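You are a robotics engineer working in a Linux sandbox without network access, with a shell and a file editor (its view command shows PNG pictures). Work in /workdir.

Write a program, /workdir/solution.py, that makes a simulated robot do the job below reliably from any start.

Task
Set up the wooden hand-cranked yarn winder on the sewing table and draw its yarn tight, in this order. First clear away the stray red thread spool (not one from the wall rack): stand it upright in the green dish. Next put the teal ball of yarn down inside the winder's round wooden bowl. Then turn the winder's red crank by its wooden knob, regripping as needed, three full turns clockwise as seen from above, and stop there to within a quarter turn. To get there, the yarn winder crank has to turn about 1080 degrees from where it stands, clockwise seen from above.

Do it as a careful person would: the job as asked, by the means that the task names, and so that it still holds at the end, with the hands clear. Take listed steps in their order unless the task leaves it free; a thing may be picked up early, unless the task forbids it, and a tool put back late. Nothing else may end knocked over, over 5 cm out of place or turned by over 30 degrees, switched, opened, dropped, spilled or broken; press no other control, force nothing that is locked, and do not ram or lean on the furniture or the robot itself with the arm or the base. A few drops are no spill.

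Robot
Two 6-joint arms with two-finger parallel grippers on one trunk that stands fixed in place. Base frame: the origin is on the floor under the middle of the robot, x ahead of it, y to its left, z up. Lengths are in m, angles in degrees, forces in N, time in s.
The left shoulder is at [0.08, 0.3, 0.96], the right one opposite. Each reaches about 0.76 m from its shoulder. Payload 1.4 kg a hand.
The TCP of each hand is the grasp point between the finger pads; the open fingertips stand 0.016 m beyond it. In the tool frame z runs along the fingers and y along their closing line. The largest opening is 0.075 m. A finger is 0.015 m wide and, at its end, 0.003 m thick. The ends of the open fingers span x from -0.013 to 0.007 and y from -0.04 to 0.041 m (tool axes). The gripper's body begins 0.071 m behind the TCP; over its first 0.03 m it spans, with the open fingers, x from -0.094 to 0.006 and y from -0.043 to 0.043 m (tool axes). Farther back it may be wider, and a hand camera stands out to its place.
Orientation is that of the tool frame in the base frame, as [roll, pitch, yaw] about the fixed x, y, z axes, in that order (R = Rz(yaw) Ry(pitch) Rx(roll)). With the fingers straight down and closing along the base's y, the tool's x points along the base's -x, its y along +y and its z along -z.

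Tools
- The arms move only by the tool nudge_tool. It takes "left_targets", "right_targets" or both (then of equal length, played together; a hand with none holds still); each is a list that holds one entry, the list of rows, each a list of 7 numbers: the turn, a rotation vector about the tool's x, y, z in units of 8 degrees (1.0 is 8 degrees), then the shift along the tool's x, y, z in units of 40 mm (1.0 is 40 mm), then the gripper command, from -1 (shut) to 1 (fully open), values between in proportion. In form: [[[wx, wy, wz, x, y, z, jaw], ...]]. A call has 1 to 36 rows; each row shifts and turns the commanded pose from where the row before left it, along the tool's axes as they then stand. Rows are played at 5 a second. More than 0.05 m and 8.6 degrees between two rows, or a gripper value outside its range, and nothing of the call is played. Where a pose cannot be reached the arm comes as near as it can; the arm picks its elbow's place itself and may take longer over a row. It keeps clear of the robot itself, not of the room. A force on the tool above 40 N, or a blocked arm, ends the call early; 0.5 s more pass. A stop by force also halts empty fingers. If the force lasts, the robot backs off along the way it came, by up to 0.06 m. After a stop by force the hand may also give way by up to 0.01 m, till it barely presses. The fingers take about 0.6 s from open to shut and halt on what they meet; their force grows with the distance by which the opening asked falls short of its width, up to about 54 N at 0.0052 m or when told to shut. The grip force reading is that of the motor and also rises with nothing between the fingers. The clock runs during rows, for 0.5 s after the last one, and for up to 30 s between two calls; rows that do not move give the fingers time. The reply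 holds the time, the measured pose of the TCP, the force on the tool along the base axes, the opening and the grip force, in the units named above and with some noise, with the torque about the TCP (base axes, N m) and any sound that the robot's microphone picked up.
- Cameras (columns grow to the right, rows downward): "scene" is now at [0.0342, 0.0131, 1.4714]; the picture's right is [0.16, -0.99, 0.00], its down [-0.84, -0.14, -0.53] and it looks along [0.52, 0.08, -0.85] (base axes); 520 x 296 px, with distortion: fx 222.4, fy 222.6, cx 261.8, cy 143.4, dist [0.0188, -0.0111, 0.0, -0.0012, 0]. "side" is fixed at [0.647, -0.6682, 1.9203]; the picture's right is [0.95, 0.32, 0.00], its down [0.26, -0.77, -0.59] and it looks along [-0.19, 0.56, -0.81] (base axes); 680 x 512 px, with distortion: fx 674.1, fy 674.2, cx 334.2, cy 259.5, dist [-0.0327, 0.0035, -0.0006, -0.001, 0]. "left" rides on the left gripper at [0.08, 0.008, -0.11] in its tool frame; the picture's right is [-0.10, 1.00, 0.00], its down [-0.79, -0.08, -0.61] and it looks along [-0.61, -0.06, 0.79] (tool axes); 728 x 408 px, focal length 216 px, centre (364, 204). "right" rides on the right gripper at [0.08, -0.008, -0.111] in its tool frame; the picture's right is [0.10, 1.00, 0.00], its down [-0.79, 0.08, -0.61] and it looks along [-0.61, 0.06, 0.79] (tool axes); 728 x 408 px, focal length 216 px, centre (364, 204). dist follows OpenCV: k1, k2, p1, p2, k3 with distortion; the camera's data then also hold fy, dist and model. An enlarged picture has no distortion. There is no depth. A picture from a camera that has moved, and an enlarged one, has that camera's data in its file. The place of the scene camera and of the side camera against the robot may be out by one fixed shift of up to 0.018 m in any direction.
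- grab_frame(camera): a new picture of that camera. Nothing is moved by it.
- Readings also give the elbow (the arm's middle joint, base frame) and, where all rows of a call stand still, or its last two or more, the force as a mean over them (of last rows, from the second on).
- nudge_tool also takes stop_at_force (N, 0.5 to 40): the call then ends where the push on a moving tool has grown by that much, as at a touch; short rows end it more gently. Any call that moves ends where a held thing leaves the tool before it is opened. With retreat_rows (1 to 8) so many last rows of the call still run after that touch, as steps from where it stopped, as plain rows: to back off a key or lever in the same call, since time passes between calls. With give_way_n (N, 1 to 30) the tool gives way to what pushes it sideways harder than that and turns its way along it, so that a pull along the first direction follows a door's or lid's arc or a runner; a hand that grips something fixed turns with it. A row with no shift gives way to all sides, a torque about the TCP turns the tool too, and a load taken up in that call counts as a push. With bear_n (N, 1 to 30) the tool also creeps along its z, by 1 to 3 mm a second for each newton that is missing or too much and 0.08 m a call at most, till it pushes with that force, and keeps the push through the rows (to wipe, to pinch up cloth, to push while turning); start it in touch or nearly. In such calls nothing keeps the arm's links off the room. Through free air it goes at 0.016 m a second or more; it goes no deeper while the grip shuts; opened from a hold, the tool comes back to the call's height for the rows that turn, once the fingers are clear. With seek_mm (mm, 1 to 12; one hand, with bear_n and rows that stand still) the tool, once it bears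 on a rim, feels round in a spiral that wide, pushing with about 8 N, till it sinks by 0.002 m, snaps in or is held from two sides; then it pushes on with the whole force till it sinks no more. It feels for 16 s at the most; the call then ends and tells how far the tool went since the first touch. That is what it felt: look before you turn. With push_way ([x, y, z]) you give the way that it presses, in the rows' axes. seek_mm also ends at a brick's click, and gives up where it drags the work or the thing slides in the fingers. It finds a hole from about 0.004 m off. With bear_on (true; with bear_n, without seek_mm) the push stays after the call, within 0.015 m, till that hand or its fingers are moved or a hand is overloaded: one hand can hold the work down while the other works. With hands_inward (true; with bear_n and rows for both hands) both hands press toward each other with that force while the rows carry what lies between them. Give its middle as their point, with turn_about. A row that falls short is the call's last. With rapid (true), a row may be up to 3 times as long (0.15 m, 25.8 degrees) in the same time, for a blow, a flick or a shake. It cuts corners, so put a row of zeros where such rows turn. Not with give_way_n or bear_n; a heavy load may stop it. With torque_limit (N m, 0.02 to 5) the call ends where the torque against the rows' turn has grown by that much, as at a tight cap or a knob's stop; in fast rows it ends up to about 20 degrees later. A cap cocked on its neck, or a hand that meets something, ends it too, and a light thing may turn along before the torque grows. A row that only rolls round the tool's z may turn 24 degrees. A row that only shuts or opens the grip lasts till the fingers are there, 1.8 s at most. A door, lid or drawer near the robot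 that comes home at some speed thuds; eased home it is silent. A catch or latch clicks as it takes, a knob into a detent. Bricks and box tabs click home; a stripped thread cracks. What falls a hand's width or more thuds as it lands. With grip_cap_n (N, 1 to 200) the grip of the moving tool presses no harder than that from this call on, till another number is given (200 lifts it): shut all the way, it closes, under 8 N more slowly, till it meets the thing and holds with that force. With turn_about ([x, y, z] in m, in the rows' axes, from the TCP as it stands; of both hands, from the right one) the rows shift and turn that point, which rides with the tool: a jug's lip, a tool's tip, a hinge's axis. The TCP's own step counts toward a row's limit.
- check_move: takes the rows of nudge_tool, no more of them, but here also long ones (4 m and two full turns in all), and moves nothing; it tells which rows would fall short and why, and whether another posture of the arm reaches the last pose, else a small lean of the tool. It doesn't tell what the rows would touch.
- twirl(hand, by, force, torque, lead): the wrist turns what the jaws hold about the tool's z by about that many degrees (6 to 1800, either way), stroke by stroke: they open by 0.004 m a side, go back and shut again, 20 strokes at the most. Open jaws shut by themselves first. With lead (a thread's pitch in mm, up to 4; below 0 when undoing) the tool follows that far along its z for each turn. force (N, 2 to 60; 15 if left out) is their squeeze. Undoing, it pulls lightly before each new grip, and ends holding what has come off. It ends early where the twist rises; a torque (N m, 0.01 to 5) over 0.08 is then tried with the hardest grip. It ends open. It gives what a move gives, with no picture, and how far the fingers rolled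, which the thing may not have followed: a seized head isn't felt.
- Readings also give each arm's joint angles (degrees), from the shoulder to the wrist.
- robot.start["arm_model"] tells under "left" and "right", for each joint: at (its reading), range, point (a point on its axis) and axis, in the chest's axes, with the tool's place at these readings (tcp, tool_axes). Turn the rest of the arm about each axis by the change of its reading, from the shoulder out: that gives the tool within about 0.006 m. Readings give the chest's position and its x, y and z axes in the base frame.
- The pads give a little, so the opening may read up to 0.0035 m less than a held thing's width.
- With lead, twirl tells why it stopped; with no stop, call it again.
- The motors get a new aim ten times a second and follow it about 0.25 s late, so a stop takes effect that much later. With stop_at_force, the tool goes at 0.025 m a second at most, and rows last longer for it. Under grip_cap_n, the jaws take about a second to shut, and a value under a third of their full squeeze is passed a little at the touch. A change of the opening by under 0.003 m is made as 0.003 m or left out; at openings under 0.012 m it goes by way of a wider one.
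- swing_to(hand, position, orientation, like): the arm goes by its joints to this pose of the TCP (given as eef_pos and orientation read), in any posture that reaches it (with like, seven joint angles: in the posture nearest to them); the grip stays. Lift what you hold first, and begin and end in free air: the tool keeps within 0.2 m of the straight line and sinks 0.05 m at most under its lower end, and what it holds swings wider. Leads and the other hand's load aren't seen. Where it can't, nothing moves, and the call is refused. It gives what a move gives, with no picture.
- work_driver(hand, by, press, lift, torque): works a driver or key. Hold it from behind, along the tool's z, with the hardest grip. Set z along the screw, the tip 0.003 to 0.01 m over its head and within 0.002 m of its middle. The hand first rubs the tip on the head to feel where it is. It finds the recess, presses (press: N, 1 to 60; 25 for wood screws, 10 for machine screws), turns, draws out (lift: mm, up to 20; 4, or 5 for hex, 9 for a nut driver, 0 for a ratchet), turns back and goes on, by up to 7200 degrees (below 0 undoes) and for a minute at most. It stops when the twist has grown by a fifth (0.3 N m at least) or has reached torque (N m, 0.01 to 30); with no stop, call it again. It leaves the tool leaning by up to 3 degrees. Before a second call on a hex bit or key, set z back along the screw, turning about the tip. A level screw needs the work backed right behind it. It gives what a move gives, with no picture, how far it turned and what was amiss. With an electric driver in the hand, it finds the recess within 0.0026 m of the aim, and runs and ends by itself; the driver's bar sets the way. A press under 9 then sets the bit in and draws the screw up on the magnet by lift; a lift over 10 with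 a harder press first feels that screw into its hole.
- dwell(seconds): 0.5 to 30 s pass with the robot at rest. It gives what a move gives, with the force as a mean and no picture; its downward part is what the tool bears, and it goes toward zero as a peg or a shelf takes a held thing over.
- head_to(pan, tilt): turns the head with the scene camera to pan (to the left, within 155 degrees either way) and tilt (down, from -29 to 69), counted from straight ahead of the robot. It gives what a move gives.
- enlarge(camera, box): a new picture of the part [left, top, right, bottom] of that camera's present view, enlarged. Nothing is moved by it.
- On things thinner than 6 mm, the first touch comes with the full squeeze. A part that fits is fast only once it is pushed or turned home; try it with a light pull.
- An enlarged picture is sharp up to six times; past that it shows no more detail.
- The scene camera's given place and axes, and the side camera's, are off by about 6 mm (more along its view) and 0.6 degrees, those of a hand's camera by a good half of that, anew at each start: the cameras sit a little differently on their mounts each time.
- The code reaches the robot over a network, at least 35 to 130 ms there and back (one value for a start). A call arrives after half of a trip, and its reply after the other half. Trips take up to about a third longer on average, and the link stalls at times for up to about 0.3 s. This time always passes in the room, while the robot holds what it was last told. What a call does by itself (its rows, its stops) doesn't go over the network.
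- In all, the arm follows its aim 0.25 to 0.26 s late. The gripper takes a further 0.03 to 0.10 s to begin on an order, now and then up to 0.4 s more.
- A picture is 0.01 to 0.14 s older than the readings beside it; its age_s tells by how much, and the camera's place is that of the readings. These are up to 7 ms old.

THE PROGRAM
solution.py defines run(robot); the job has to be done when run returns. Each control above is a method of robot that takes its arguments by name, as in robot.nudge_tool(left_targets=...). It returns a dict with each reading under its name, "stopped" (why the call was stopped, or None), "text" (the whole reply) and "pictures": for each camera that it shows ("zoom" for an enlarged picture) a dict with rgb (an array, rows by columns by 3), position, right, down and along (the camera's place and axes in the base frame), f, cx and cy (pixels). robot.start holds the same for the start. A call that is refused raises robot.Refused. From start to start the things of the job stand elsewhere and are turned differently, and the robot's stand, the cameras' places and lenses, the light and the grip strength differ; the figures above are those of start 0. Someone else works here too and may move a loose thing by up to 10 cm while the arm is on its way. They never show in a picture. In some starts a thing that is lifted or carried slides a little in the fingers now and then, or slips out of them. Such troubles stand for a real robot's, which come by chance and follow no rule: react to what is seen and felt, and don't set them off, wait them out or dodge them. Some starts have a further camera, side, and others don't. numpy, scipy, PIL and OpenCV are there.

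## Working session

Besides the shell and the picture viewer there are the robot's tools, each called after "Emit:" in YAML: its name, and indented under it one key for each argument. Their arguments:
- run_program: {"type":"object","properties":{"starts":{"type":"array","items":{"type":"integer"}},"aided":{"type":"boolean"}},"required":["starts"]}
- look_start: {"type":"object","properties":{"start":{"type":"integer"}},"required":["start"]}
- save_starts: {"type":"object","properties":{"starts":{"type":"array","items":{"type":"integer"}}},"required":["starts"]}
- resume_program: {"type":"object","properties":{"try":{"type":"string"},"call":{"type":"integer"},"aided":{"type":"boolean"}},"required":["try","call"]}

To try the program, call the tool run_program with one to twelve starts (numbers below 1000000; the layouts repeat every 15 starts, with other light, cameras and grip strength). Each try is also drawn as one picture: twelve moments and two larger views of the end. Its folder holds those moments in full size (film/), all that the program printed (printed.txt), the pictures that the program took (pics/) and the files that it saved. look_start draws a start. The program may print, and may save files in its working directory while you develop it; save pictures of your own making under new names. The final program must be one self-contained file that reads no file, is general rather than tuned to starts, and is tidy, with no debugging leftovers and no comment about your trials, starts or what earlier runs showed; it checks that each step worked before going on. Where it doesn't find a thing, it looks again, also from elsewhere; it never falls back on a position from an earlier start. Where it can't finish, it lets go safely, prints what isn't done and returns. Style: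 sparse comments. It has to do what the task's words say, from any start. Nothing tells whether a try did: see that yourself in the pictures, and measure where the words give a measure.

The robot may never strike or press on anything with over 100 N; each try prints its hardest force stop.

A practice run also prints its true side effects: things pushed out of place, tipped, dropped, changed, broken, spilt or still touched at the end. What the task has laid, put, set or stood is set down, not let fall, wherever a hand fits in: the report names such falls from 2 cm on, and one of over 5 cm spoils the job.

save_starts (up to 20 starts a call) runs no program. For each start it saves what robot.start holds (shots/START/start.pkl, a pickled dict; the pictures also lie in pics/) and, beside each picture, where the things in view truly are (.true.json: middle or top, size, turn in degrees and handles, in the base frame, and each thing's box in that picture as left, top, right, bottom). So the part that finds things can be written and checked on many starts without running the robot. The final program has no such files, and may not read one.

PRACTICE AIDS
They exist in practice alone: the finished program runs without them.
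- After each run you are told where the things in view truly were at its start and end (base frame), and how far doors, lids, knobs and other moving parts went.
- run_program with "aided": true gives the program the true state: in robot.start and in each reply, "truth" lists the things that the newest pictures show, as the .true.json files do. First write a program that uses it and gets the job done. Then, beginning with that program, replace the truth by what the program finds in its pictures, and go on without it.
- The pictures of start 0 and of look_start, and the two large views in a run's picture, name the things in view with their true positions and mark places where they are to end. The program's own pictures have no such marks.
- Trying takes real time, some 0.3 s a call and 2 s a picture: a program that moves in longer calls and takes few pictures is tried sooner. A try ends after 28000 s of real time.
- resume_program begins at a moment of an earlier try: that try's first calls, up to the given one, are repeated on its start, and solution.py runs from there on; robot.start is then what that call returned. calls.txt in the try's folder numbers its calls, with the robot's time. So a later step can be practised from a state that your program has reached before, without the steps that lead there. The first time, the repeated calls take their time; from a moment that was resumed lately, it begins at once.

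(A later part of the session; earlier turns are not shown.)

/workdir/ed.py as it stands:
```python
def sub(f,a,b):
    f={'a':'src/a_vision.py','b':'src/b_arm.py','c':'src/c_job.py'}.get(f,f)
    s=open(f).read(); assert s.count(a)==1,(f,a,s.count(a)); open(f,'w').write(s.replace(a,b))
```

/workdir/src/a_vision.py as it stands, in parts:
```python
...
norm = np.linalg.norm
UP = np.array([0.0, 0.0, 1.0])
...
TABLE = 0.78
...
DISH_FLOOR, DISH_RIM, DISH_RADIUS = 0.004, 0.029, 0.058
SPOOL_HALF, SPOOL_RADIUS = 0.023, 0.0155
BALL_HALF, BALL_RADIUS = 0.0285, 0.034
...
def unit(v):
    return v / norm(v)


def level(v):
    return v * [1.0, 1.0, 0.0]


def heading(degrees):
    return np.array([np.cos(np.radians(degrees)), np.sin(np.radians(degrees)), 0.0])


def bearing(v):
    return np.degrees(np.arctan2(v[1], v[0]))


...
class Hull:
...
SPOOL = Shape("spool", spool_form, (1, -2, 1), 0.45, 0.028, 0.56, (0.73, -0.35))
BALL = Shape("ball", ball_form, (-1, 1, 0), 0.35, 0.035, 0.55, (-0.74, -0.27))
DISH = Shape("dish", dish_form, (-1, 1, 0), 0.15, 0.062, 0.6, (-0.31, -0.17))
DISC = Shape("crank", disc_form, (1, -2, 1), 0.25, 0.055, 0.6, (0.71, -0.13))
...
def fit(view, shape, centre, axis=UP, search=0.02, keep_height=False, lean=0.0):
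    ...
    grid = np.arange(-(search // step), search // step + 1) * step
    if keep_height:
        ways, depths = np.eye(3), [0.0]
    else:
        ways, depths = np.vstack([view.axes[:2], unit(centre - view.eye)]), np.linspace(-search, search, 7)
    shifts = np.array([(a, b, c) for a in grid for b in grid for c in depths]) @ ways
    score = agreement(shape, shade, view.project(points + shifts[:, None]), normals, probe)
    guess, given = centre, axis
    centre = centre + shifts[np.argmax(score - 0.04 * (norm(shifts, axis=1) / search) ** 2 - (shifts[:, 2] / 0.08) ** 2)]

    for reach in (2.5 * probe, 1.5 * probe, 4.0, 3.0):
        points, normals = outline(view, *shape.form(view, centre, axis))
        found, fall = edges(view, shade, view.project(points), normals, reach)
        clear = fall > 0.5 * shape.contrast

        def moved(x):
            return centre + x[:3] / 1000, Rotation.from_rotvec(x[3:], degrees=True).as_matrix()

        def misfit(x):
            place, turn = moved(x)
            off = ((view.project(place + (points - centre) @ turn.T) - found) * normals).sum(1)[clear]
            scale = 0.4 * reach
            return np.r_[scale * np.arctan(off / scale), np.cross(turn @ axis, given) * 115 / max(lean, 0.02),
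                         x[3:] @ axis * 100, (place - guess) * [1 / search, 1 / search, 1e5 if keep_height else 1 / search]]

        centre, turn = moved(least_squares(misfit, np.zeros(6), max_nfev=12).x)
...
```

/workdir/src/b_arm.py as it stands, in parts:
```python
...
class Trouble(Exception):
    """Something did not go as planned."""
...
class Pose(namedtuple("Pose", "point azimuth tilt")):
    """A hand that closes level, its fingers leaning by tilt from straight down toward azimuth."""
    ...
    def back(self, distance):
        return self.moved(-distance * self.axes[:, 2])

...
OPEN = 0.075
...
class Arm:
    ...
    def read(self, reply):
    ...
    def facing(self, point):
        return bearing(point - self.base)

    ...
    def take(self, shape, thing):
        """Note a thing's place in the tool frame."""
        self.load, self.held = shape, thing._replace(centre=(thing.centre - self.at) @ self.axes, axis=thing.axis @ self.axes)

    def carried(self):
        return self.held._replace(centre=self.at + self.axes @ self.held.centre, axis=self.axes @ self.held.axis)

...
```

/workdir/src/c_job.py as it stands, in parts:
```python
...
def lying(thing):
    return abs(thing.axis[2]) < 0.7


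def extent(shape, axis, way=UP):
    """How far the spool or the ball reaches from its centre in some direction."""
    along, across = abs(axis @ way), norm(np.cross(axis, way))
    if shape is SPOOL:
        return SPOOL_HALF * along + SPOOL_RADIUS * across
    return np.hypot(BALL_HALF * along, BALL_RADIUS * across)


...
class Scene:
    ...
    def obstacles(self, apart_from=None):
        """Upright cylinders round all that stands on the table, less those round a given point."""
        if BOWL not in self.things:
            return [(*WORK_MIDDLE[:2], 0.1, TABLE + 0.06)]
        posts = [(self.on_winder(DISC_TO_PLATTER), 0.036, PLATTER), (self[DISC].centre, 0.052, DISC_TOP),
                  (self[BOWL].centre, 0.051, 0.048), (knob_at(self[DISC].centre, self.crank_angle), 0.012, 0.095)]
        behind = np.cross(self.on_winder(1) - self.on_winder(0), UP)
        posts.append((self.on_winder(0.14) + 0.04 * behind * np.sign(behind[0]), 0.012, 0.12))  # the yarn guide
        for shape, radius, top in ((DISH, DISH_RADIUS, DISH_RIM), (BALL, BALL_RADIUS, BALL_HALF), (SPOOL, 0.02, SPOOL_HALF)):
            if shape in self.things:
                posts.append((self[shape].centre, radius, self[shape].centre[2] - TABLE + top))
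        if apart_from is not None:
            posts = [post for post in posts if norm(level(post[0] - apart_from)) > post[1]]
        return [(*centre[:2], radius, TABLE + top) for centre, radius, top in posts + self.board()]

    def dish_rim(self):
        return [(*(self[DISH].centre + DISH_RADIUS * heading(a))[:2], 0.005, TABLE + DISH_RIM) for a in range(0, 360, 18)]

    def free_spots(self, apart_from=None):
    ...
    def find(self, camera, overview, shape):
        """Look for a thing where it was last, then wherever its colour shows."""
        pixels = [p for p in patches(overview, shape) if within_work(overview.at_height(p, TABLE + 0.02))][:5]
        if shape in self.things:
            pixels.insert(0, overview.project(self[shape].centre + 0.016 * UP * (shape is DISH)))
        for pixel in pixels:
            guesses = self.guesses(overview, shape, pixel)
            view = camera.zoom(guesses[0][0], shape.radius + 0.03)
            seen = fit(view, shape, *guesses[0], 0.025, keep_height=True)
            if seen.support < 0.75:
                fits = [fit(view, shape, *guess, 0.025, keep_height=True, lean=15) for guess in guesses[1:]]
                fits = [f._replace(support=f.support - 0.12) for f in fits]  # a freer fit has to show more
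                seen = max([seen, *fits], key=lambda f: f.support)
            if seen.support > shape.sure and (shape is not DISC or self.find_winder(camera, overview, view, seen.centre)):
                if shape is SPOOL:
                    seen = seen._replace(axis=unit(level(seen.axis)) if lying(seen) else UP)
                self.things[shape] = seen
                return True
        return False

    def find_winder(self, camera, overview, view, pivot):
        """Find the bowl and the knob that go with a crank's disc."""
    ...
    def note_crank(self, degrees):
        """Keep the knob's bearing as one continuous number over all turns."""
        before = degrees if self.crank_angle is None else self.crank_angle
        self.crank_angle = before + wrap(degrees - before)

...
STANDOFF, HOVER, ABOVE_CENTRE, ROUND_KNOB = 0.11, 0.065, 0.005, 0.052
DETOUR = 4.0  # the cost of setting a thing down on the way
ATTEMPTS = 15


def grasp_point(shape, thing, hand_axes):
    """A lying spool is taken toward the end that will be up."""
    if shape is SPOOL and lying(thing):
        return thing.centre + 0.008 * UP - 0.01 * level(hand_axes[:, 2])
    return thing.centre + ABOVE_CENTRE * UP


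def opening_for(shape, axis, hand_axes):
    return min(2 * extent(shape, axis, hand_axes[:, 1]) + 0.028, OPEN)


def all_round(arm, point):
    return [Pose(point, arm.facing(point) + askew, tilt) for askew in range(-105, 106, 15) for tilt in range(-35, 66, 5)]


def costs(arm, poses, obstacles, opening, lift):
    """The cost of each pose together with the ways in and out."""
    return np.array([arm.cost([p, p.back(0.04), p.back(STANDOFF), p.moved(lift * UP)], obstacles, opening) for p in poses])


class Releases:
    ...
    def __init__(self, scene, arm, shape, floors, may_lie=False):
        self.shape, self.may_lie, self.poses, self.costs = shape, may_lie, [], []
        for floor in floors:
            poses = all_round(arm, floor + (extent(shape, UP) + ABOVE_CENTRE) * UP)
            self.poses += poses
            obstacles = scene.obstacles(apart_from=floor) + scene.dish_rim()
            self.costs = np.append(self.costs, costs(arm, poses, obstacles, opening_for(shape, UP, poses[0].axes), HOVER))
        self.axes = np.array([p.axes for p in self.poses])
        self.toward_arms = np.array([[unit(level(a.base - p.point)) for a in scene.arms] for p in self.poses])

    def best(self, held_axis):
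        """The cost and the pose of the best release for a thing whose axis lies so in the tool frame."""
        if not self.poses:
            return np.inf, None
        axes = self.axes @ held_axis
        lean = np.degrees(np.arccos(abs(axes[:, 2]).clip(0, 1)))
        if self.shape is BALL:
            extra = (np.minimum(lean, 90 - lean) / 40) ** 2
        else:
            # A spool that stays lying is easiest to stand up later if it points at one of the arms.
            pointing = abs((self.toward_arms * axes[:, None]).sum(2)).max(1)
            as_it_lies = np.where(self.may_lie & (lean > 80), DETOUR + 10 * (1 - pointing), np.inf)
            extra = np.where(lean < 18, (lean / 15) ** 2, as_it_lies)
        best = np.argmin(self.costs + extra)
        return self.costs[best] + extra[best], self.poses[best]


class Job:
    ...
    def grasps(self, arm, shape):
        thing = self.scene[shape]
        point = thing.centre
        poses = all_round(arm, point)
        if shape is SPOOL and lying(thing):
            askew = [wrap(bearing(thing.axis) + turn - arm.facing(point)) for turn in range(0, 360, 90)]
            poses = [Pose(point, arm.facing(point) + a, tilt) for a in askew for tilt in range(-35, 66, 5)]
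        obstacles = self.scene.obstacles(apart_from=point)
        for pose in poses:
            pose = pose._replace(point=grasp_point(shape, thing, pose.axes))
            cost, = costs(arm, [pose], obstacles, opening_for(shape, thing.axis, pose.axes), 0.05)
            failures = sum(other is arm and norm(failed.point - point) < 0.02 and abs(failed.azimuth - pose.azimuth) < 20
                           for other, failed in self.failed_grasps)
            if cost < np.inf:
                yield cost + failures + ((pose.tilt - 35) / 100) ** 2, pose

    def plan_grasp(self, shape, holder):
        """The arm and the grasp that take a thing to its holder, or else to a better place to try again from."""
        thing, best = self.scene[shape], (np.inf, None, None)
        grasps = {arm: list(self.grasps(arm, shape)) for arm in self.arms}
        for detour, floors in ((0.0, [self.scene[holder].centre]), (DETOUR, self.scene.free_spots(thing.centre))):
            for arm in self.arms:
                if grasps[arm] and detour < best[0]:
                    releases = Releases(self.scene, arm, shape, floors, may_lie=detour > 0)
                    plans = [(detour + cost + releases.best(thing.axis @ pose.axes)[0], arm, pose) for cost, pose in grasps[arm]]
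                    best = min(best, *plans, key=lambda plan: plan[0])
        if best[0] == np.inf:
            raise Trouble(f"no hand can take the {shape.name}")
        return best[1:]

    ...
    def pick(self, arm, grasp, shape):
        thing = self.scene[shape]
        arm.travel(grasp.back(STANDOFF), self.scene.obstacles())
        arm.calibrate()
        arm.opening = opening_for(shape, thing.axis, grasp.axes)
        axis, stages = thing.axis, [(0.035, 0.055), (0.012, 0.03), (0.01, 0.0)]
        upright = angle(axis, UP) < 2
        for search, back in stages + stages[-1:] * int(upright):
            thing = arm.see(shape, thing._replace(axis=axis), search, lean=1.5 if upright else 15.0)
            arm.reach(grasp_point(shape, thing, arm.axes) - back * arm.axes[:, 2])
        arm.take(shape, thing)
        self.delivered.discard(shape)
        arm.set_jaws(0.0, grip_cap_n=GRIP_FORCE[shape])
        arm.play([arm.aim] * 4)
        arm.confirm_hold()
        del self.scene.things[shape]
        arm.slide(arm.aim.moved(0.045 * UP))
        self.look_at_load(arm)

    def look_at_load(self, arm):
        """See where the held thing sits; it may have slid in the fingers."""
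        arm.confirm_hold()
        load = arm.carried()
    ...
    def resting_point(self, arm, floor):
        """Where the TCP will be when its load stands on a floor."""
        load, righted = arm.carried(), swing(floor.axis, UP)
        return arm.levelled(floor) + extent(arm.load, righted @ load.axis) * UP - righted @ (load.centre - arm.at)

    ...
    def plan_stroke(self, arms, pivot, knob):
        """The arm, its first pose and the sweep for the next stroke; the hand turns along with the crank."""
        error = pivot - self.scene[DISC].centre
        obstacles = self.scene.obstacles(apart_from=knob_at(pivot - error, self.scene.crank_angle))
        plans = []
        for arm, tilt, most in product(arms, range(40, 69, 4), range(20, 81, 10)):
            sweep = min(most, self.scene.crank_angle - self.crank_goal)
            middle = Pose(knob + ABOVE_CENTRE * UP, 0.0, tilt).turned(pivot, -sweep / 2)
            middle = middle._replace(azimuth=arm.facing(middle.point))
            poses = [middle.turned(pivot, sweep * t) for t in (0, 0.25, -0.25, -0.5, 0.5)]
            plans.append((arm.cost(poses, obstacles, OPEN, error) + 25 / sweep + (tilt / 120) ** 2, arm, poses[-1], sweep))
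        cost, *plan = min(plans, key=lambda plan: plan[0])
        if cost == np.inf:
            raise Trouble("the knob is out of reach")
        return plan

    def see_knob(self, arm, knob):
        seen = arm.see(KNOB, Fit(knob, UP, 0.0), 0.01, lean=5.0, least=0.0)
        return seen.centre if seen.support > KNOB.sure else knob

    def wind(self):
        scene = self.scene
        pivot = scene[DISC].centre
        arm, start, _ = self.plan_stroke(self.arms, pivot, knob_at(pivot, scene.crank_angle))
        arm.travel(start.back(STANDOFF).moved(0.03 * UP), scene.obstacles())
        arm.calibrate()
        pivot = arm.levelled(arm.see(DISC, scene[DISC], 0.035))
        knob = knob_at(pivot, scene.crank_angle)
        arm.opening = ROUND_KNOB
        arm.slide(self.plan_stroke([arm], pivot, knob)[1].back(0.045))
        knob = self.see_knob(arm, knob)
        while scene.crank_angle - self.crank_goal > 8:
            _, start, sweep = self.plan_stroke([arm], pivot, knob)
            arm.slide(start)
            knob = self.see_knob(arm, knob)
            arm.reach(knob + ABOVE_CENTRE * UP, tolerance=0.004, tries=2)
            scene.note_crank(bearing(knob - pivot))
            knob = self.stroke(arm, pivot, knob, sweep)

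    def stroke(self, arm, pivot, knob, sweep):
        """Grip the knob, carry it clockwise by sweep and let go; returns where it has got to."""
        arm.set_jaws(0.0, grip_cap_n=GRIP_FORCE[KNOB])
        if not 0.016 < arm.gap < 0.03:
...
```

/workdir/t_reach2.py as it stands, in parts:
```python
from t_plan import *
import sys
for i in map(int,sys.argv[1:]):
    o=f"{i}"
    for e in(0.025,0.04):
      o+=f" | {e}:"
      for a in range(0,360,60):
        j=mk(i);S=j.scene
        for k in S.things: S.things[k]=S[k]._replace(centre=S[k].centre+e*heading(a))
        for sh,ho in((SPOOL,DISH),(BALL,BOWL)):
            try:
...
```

```bash
cd /workdir && python3 - <<'E'
from ed import sub
sub('a','''    centre = centre + shifts[np.argmax(score - 0.04 * (norm(shifts, axis=1) / search) ** 2 - (shifts[:, 2] / 0.08) ** 2)]
''','''    score -= 0.04 * (norm(shifts, axis=1) / search) ** 2 + (shifts[:, 2] / 0.08) ** 2
    centre = centre + shifts[np.argmax(score)]
''')
sub('a','''            return np.r_[scale * np.arctan(off / scale), np.cross(turn @ axis, given) * 115 / max(lean, 0.02),
                         x[3:] @ axis * 100, (place - guess) * [1 / search, 1 / search, 1e5 if keep_height else 1 / search]]
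''','''            return np.r_[scale * np.arctan(off / scale), np.cross(turn @ axis, given) * 115 / max(lean, 0.02),
                         x[3:] @ axis * 100, (place - guess) / [search, search, 1e-5 if keep_height else search]]
''')
sub('b','''        self.load, self.held = shape, thing._replace(centre=(thing.centre - self.at) @ self.axes, axis=thing.axis @ self.axes)
''','''        self.load = shape
        self.held = thing._replace(centre=(thing.centre - self.at) @ self.axes, axis=thing.axis @ self.axes)
''')
sub('c','''        for shape, radius, top in ((DISH, DISH_RADIUS, DISH_RIM), (BALL, BALL_RADIUS, BALL_HALF), (SPOOL, 0.02, SPOOL_HALF)):
''','''        loose = (DISH, DISH_RADIUS, DISH_RIM), (BALL, BALL_RADIUS, BALL_HALF), (SPOOL, 0.02, SPOOL_HALF)
        for shape, radius, top in loose:
''')
sub('c','''        return [(*(self[DISH].centre + DISH_RADIUS * heading(a))[:2], 0.005, TABLE + DISH_RIM) for a in range(0, 360, 18)]
''','''        rim = [self[DISH].centre + DISH_RADIUS * heading(a) for a in range(0, 360, 18)]
        return [(*point[:2], 0.005, TABLE + DISH_RIM) for point in rim]
''')
sub('c','''            if seen.support > shape.sure and (shape is not DISC or self.find_winder(camera, overview, view, seen.centre)):
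                if shape is SPOOL:
                    seen = seen._replace(axis=unit(level(seen.axis)) if lying(seen) else UP)
                self.things[shape] = seen
                return True
''','''            if seen.support <= shape.sure:
                continue
            if shape is DISC and not self.find_winder(camera, overview, view, seen.centre):
                continue
            if shape is SPOOL:
                seen = seen._replace(axis=unit(level(seen.axis)) if lying(seen) else UP)
            self.things[shape] = seen
            return True
''')
sub('c','''ATTEMPTS = 15
''','''ATTEMPTS = 15
TILTS = range(-35, 66, 5)
''')
sub('c','''    return [Pose(point, arm.facing(point) + askew, tilt) for askew in range(-105, 106, 15) for tilt in range(-35, 66, 5)]


def costs(arm, poses, obstacles, opening, lift):
    """The cost of each pose together with the ways in and out."""
    return np.array([arm.cost([p, p.back(0.04), p.back(STANDOFF), p.moved(lift * UP)], obstacles, opening) for p in poses])
''','''    return [Pose(point, arm.facing(point) + askew, tilt) for askew in range(-105, 106, 15) for tilt in TILTS]


def in_and_out(pose, lift):
    return [pose, pose.back(0.04), pose.back(STANDOFF), pose.moved(lift * UP)]
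''')
sub('c','''            poses = all_round(arm, floor + (extent(shape, UP) + ABOVE_CENTRE) * UP)
            self.poses += poses
            obstacles = scene.obstacles(apart_from=floor) + scene.dish_rim()
            self.costs = np.append(self.costs, costs(arm, poses, obstacles, opening_for(shape, UP, poses[0].axes), HOVER))
''','''            obstacles = scene.obstacles(apart_from=floor) + scene.dish_rim()
            for pose in all_round(arm, floor + (extent(shape, UP) + ABOVE_CENTRE) * UP):
                self.poses.append(pose)
                self.costs.append(arm.cost(in_and_out(pose, HOVER), obstacles, opening_for(shape, UP, pose.axes)))
''')
sub('c','''        best = np.argmin(self.costs + extra)
''','''        best = np.argmin(extra + self.costs)
''')
sub('c','''        thing = self.scene[shape]
        point = thing.centre
        poses = all_round(arm, point)
''','''        """The grasps that are open to an arm, with their costs."""
        thing = self.scene[shape]
        point = thing.centre
        poses = all_round(arm, point)
''')
sub('c','''for a in askew for tilt in range(-35, 66, 5)]
        obstacles = self.scene.obstacles(apart_from=point)
        for pose in poses:
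            pose = pose._replace(point=grasp_point(shape, thing, pose.axes))
            cost, = costs(arm, [pose], obstacles, opening_for(shape, thing.axis, pose.axes), 0.05)
            failures = sum(other is arm and norm(failed.point - point) < 0.02 and abs(failed.azimuth - pose.azimuth) < 20
                           for other, failed in self.failed_grasps)
            if cost < np.inf:
''','''for a in askew for tilt in TILTS]
        obstacles = self.scene.obstacles(apart_from=point)
        failed = [pose for other, pose in self.failed_grasps if other is arm and norm(pose.point - point) < 0.02]
        for pose in poses:
            pose = pose._replace(point=grasp_point(shape, thing, pose.axes))
            cost = arm.cost(in_and_out(pose, 0.05), obstacles, opening_for(shape, thing.axis, pose.axes))
            failures = sum(abs(other.azimuth - pose.azimuth) < 20 for other in failed)
            if cost < np.inf:
''')
sub('c','''                    plans = [(detour + cost + releases.best(thing.axis @ pose.axes)[0], arm, pose) for cost, pose in grasps[arm]]
''','''                    plans = [(detour + cost + releases.best(thing.axis @ pose.axes)[0], arm, pose)
                             for cost, pose in grasps[arm]]
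''')
sub('c','''            self.look_at_load(arm)
            point = self.resting_point(arm, target)
''','''            self.look_at_load(arm)
            if shape is SPOOL and abs(arm.carried().axis @ target.axis) < 0.9:
                raise Shifted("the spool has turned in the fingers")
            point = self.resting_point(arm, target)
''')
sub('c','''            plans.append((arm.cost(poses, obstacles, OPEN, error) + 25 / sweep + (tilt / 120) ** 2, arm, poses[-1], sweep))
''','''            cost = arm.cost(poses, obstacles, OPEN, error) + 25 / sweep + (tilt / 120) ** 2
            plans.append((cost, arm, poses[-1], sweep))
''')
sub('c','''        knob = self.see_knob(arm, knob)
        while scene.crank_angle - self.crank_goal > 8:
''','''        knob, before = self.see_knob(arm, knob), np.inf
        while scene.crank_angle - self.crank_goal > 8:
''')
sub('c','''            scene.note_crank(bearing(knob - pivot))
            knob = self.stroke(arm, pivot, knob, sweep)
''','''            scene.note_crank(bearing(knob - pivot))
            if before - scene.crank_angle < 3:
                raise Trouble("the crank has not turned")
            before = scene.crank_angle
            knob = self.stroke(arm, pivot, knob, sweep)
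''')
for f in('src/b_arm.py','src/c_job.py'):
    s=open(f).read().replace('NotSeen','Shifted');open(f,'w').write(s)
E
python3 build.py; awk 'length>120{print FILENAME": "FNR": "length}' src/a_vision.py src/b_arm.py src/c_job.py; python3 t_reach2.py 12; python3 t_cover.py 1 2; grep -n "DEV\|pickle\|open(" solution.py
```

```text
12 | 0.025: l60>50 l45>50, l55>45 l45>50, l50>45 l40>45, l50>45 l40>45, l55>45 l40>45, l60>50 l45>50, | 0.04: l65>50 l45>55, l55>45 l45>50, l50>45 l40>40, l50>45 l40>40, r55>45 l40>45, l60>50 l45>55,
7 [0.524 0.107 0.795] 99 fl0.780: [l side -59/50 -> -90/-25 DISH c3.1 ] 2s
7 [0.458 0.183 0.799] 24 fl0.784: [l side 41/50 -> -90/-25 DISH c3.1 ] 1s
[0 2]
```

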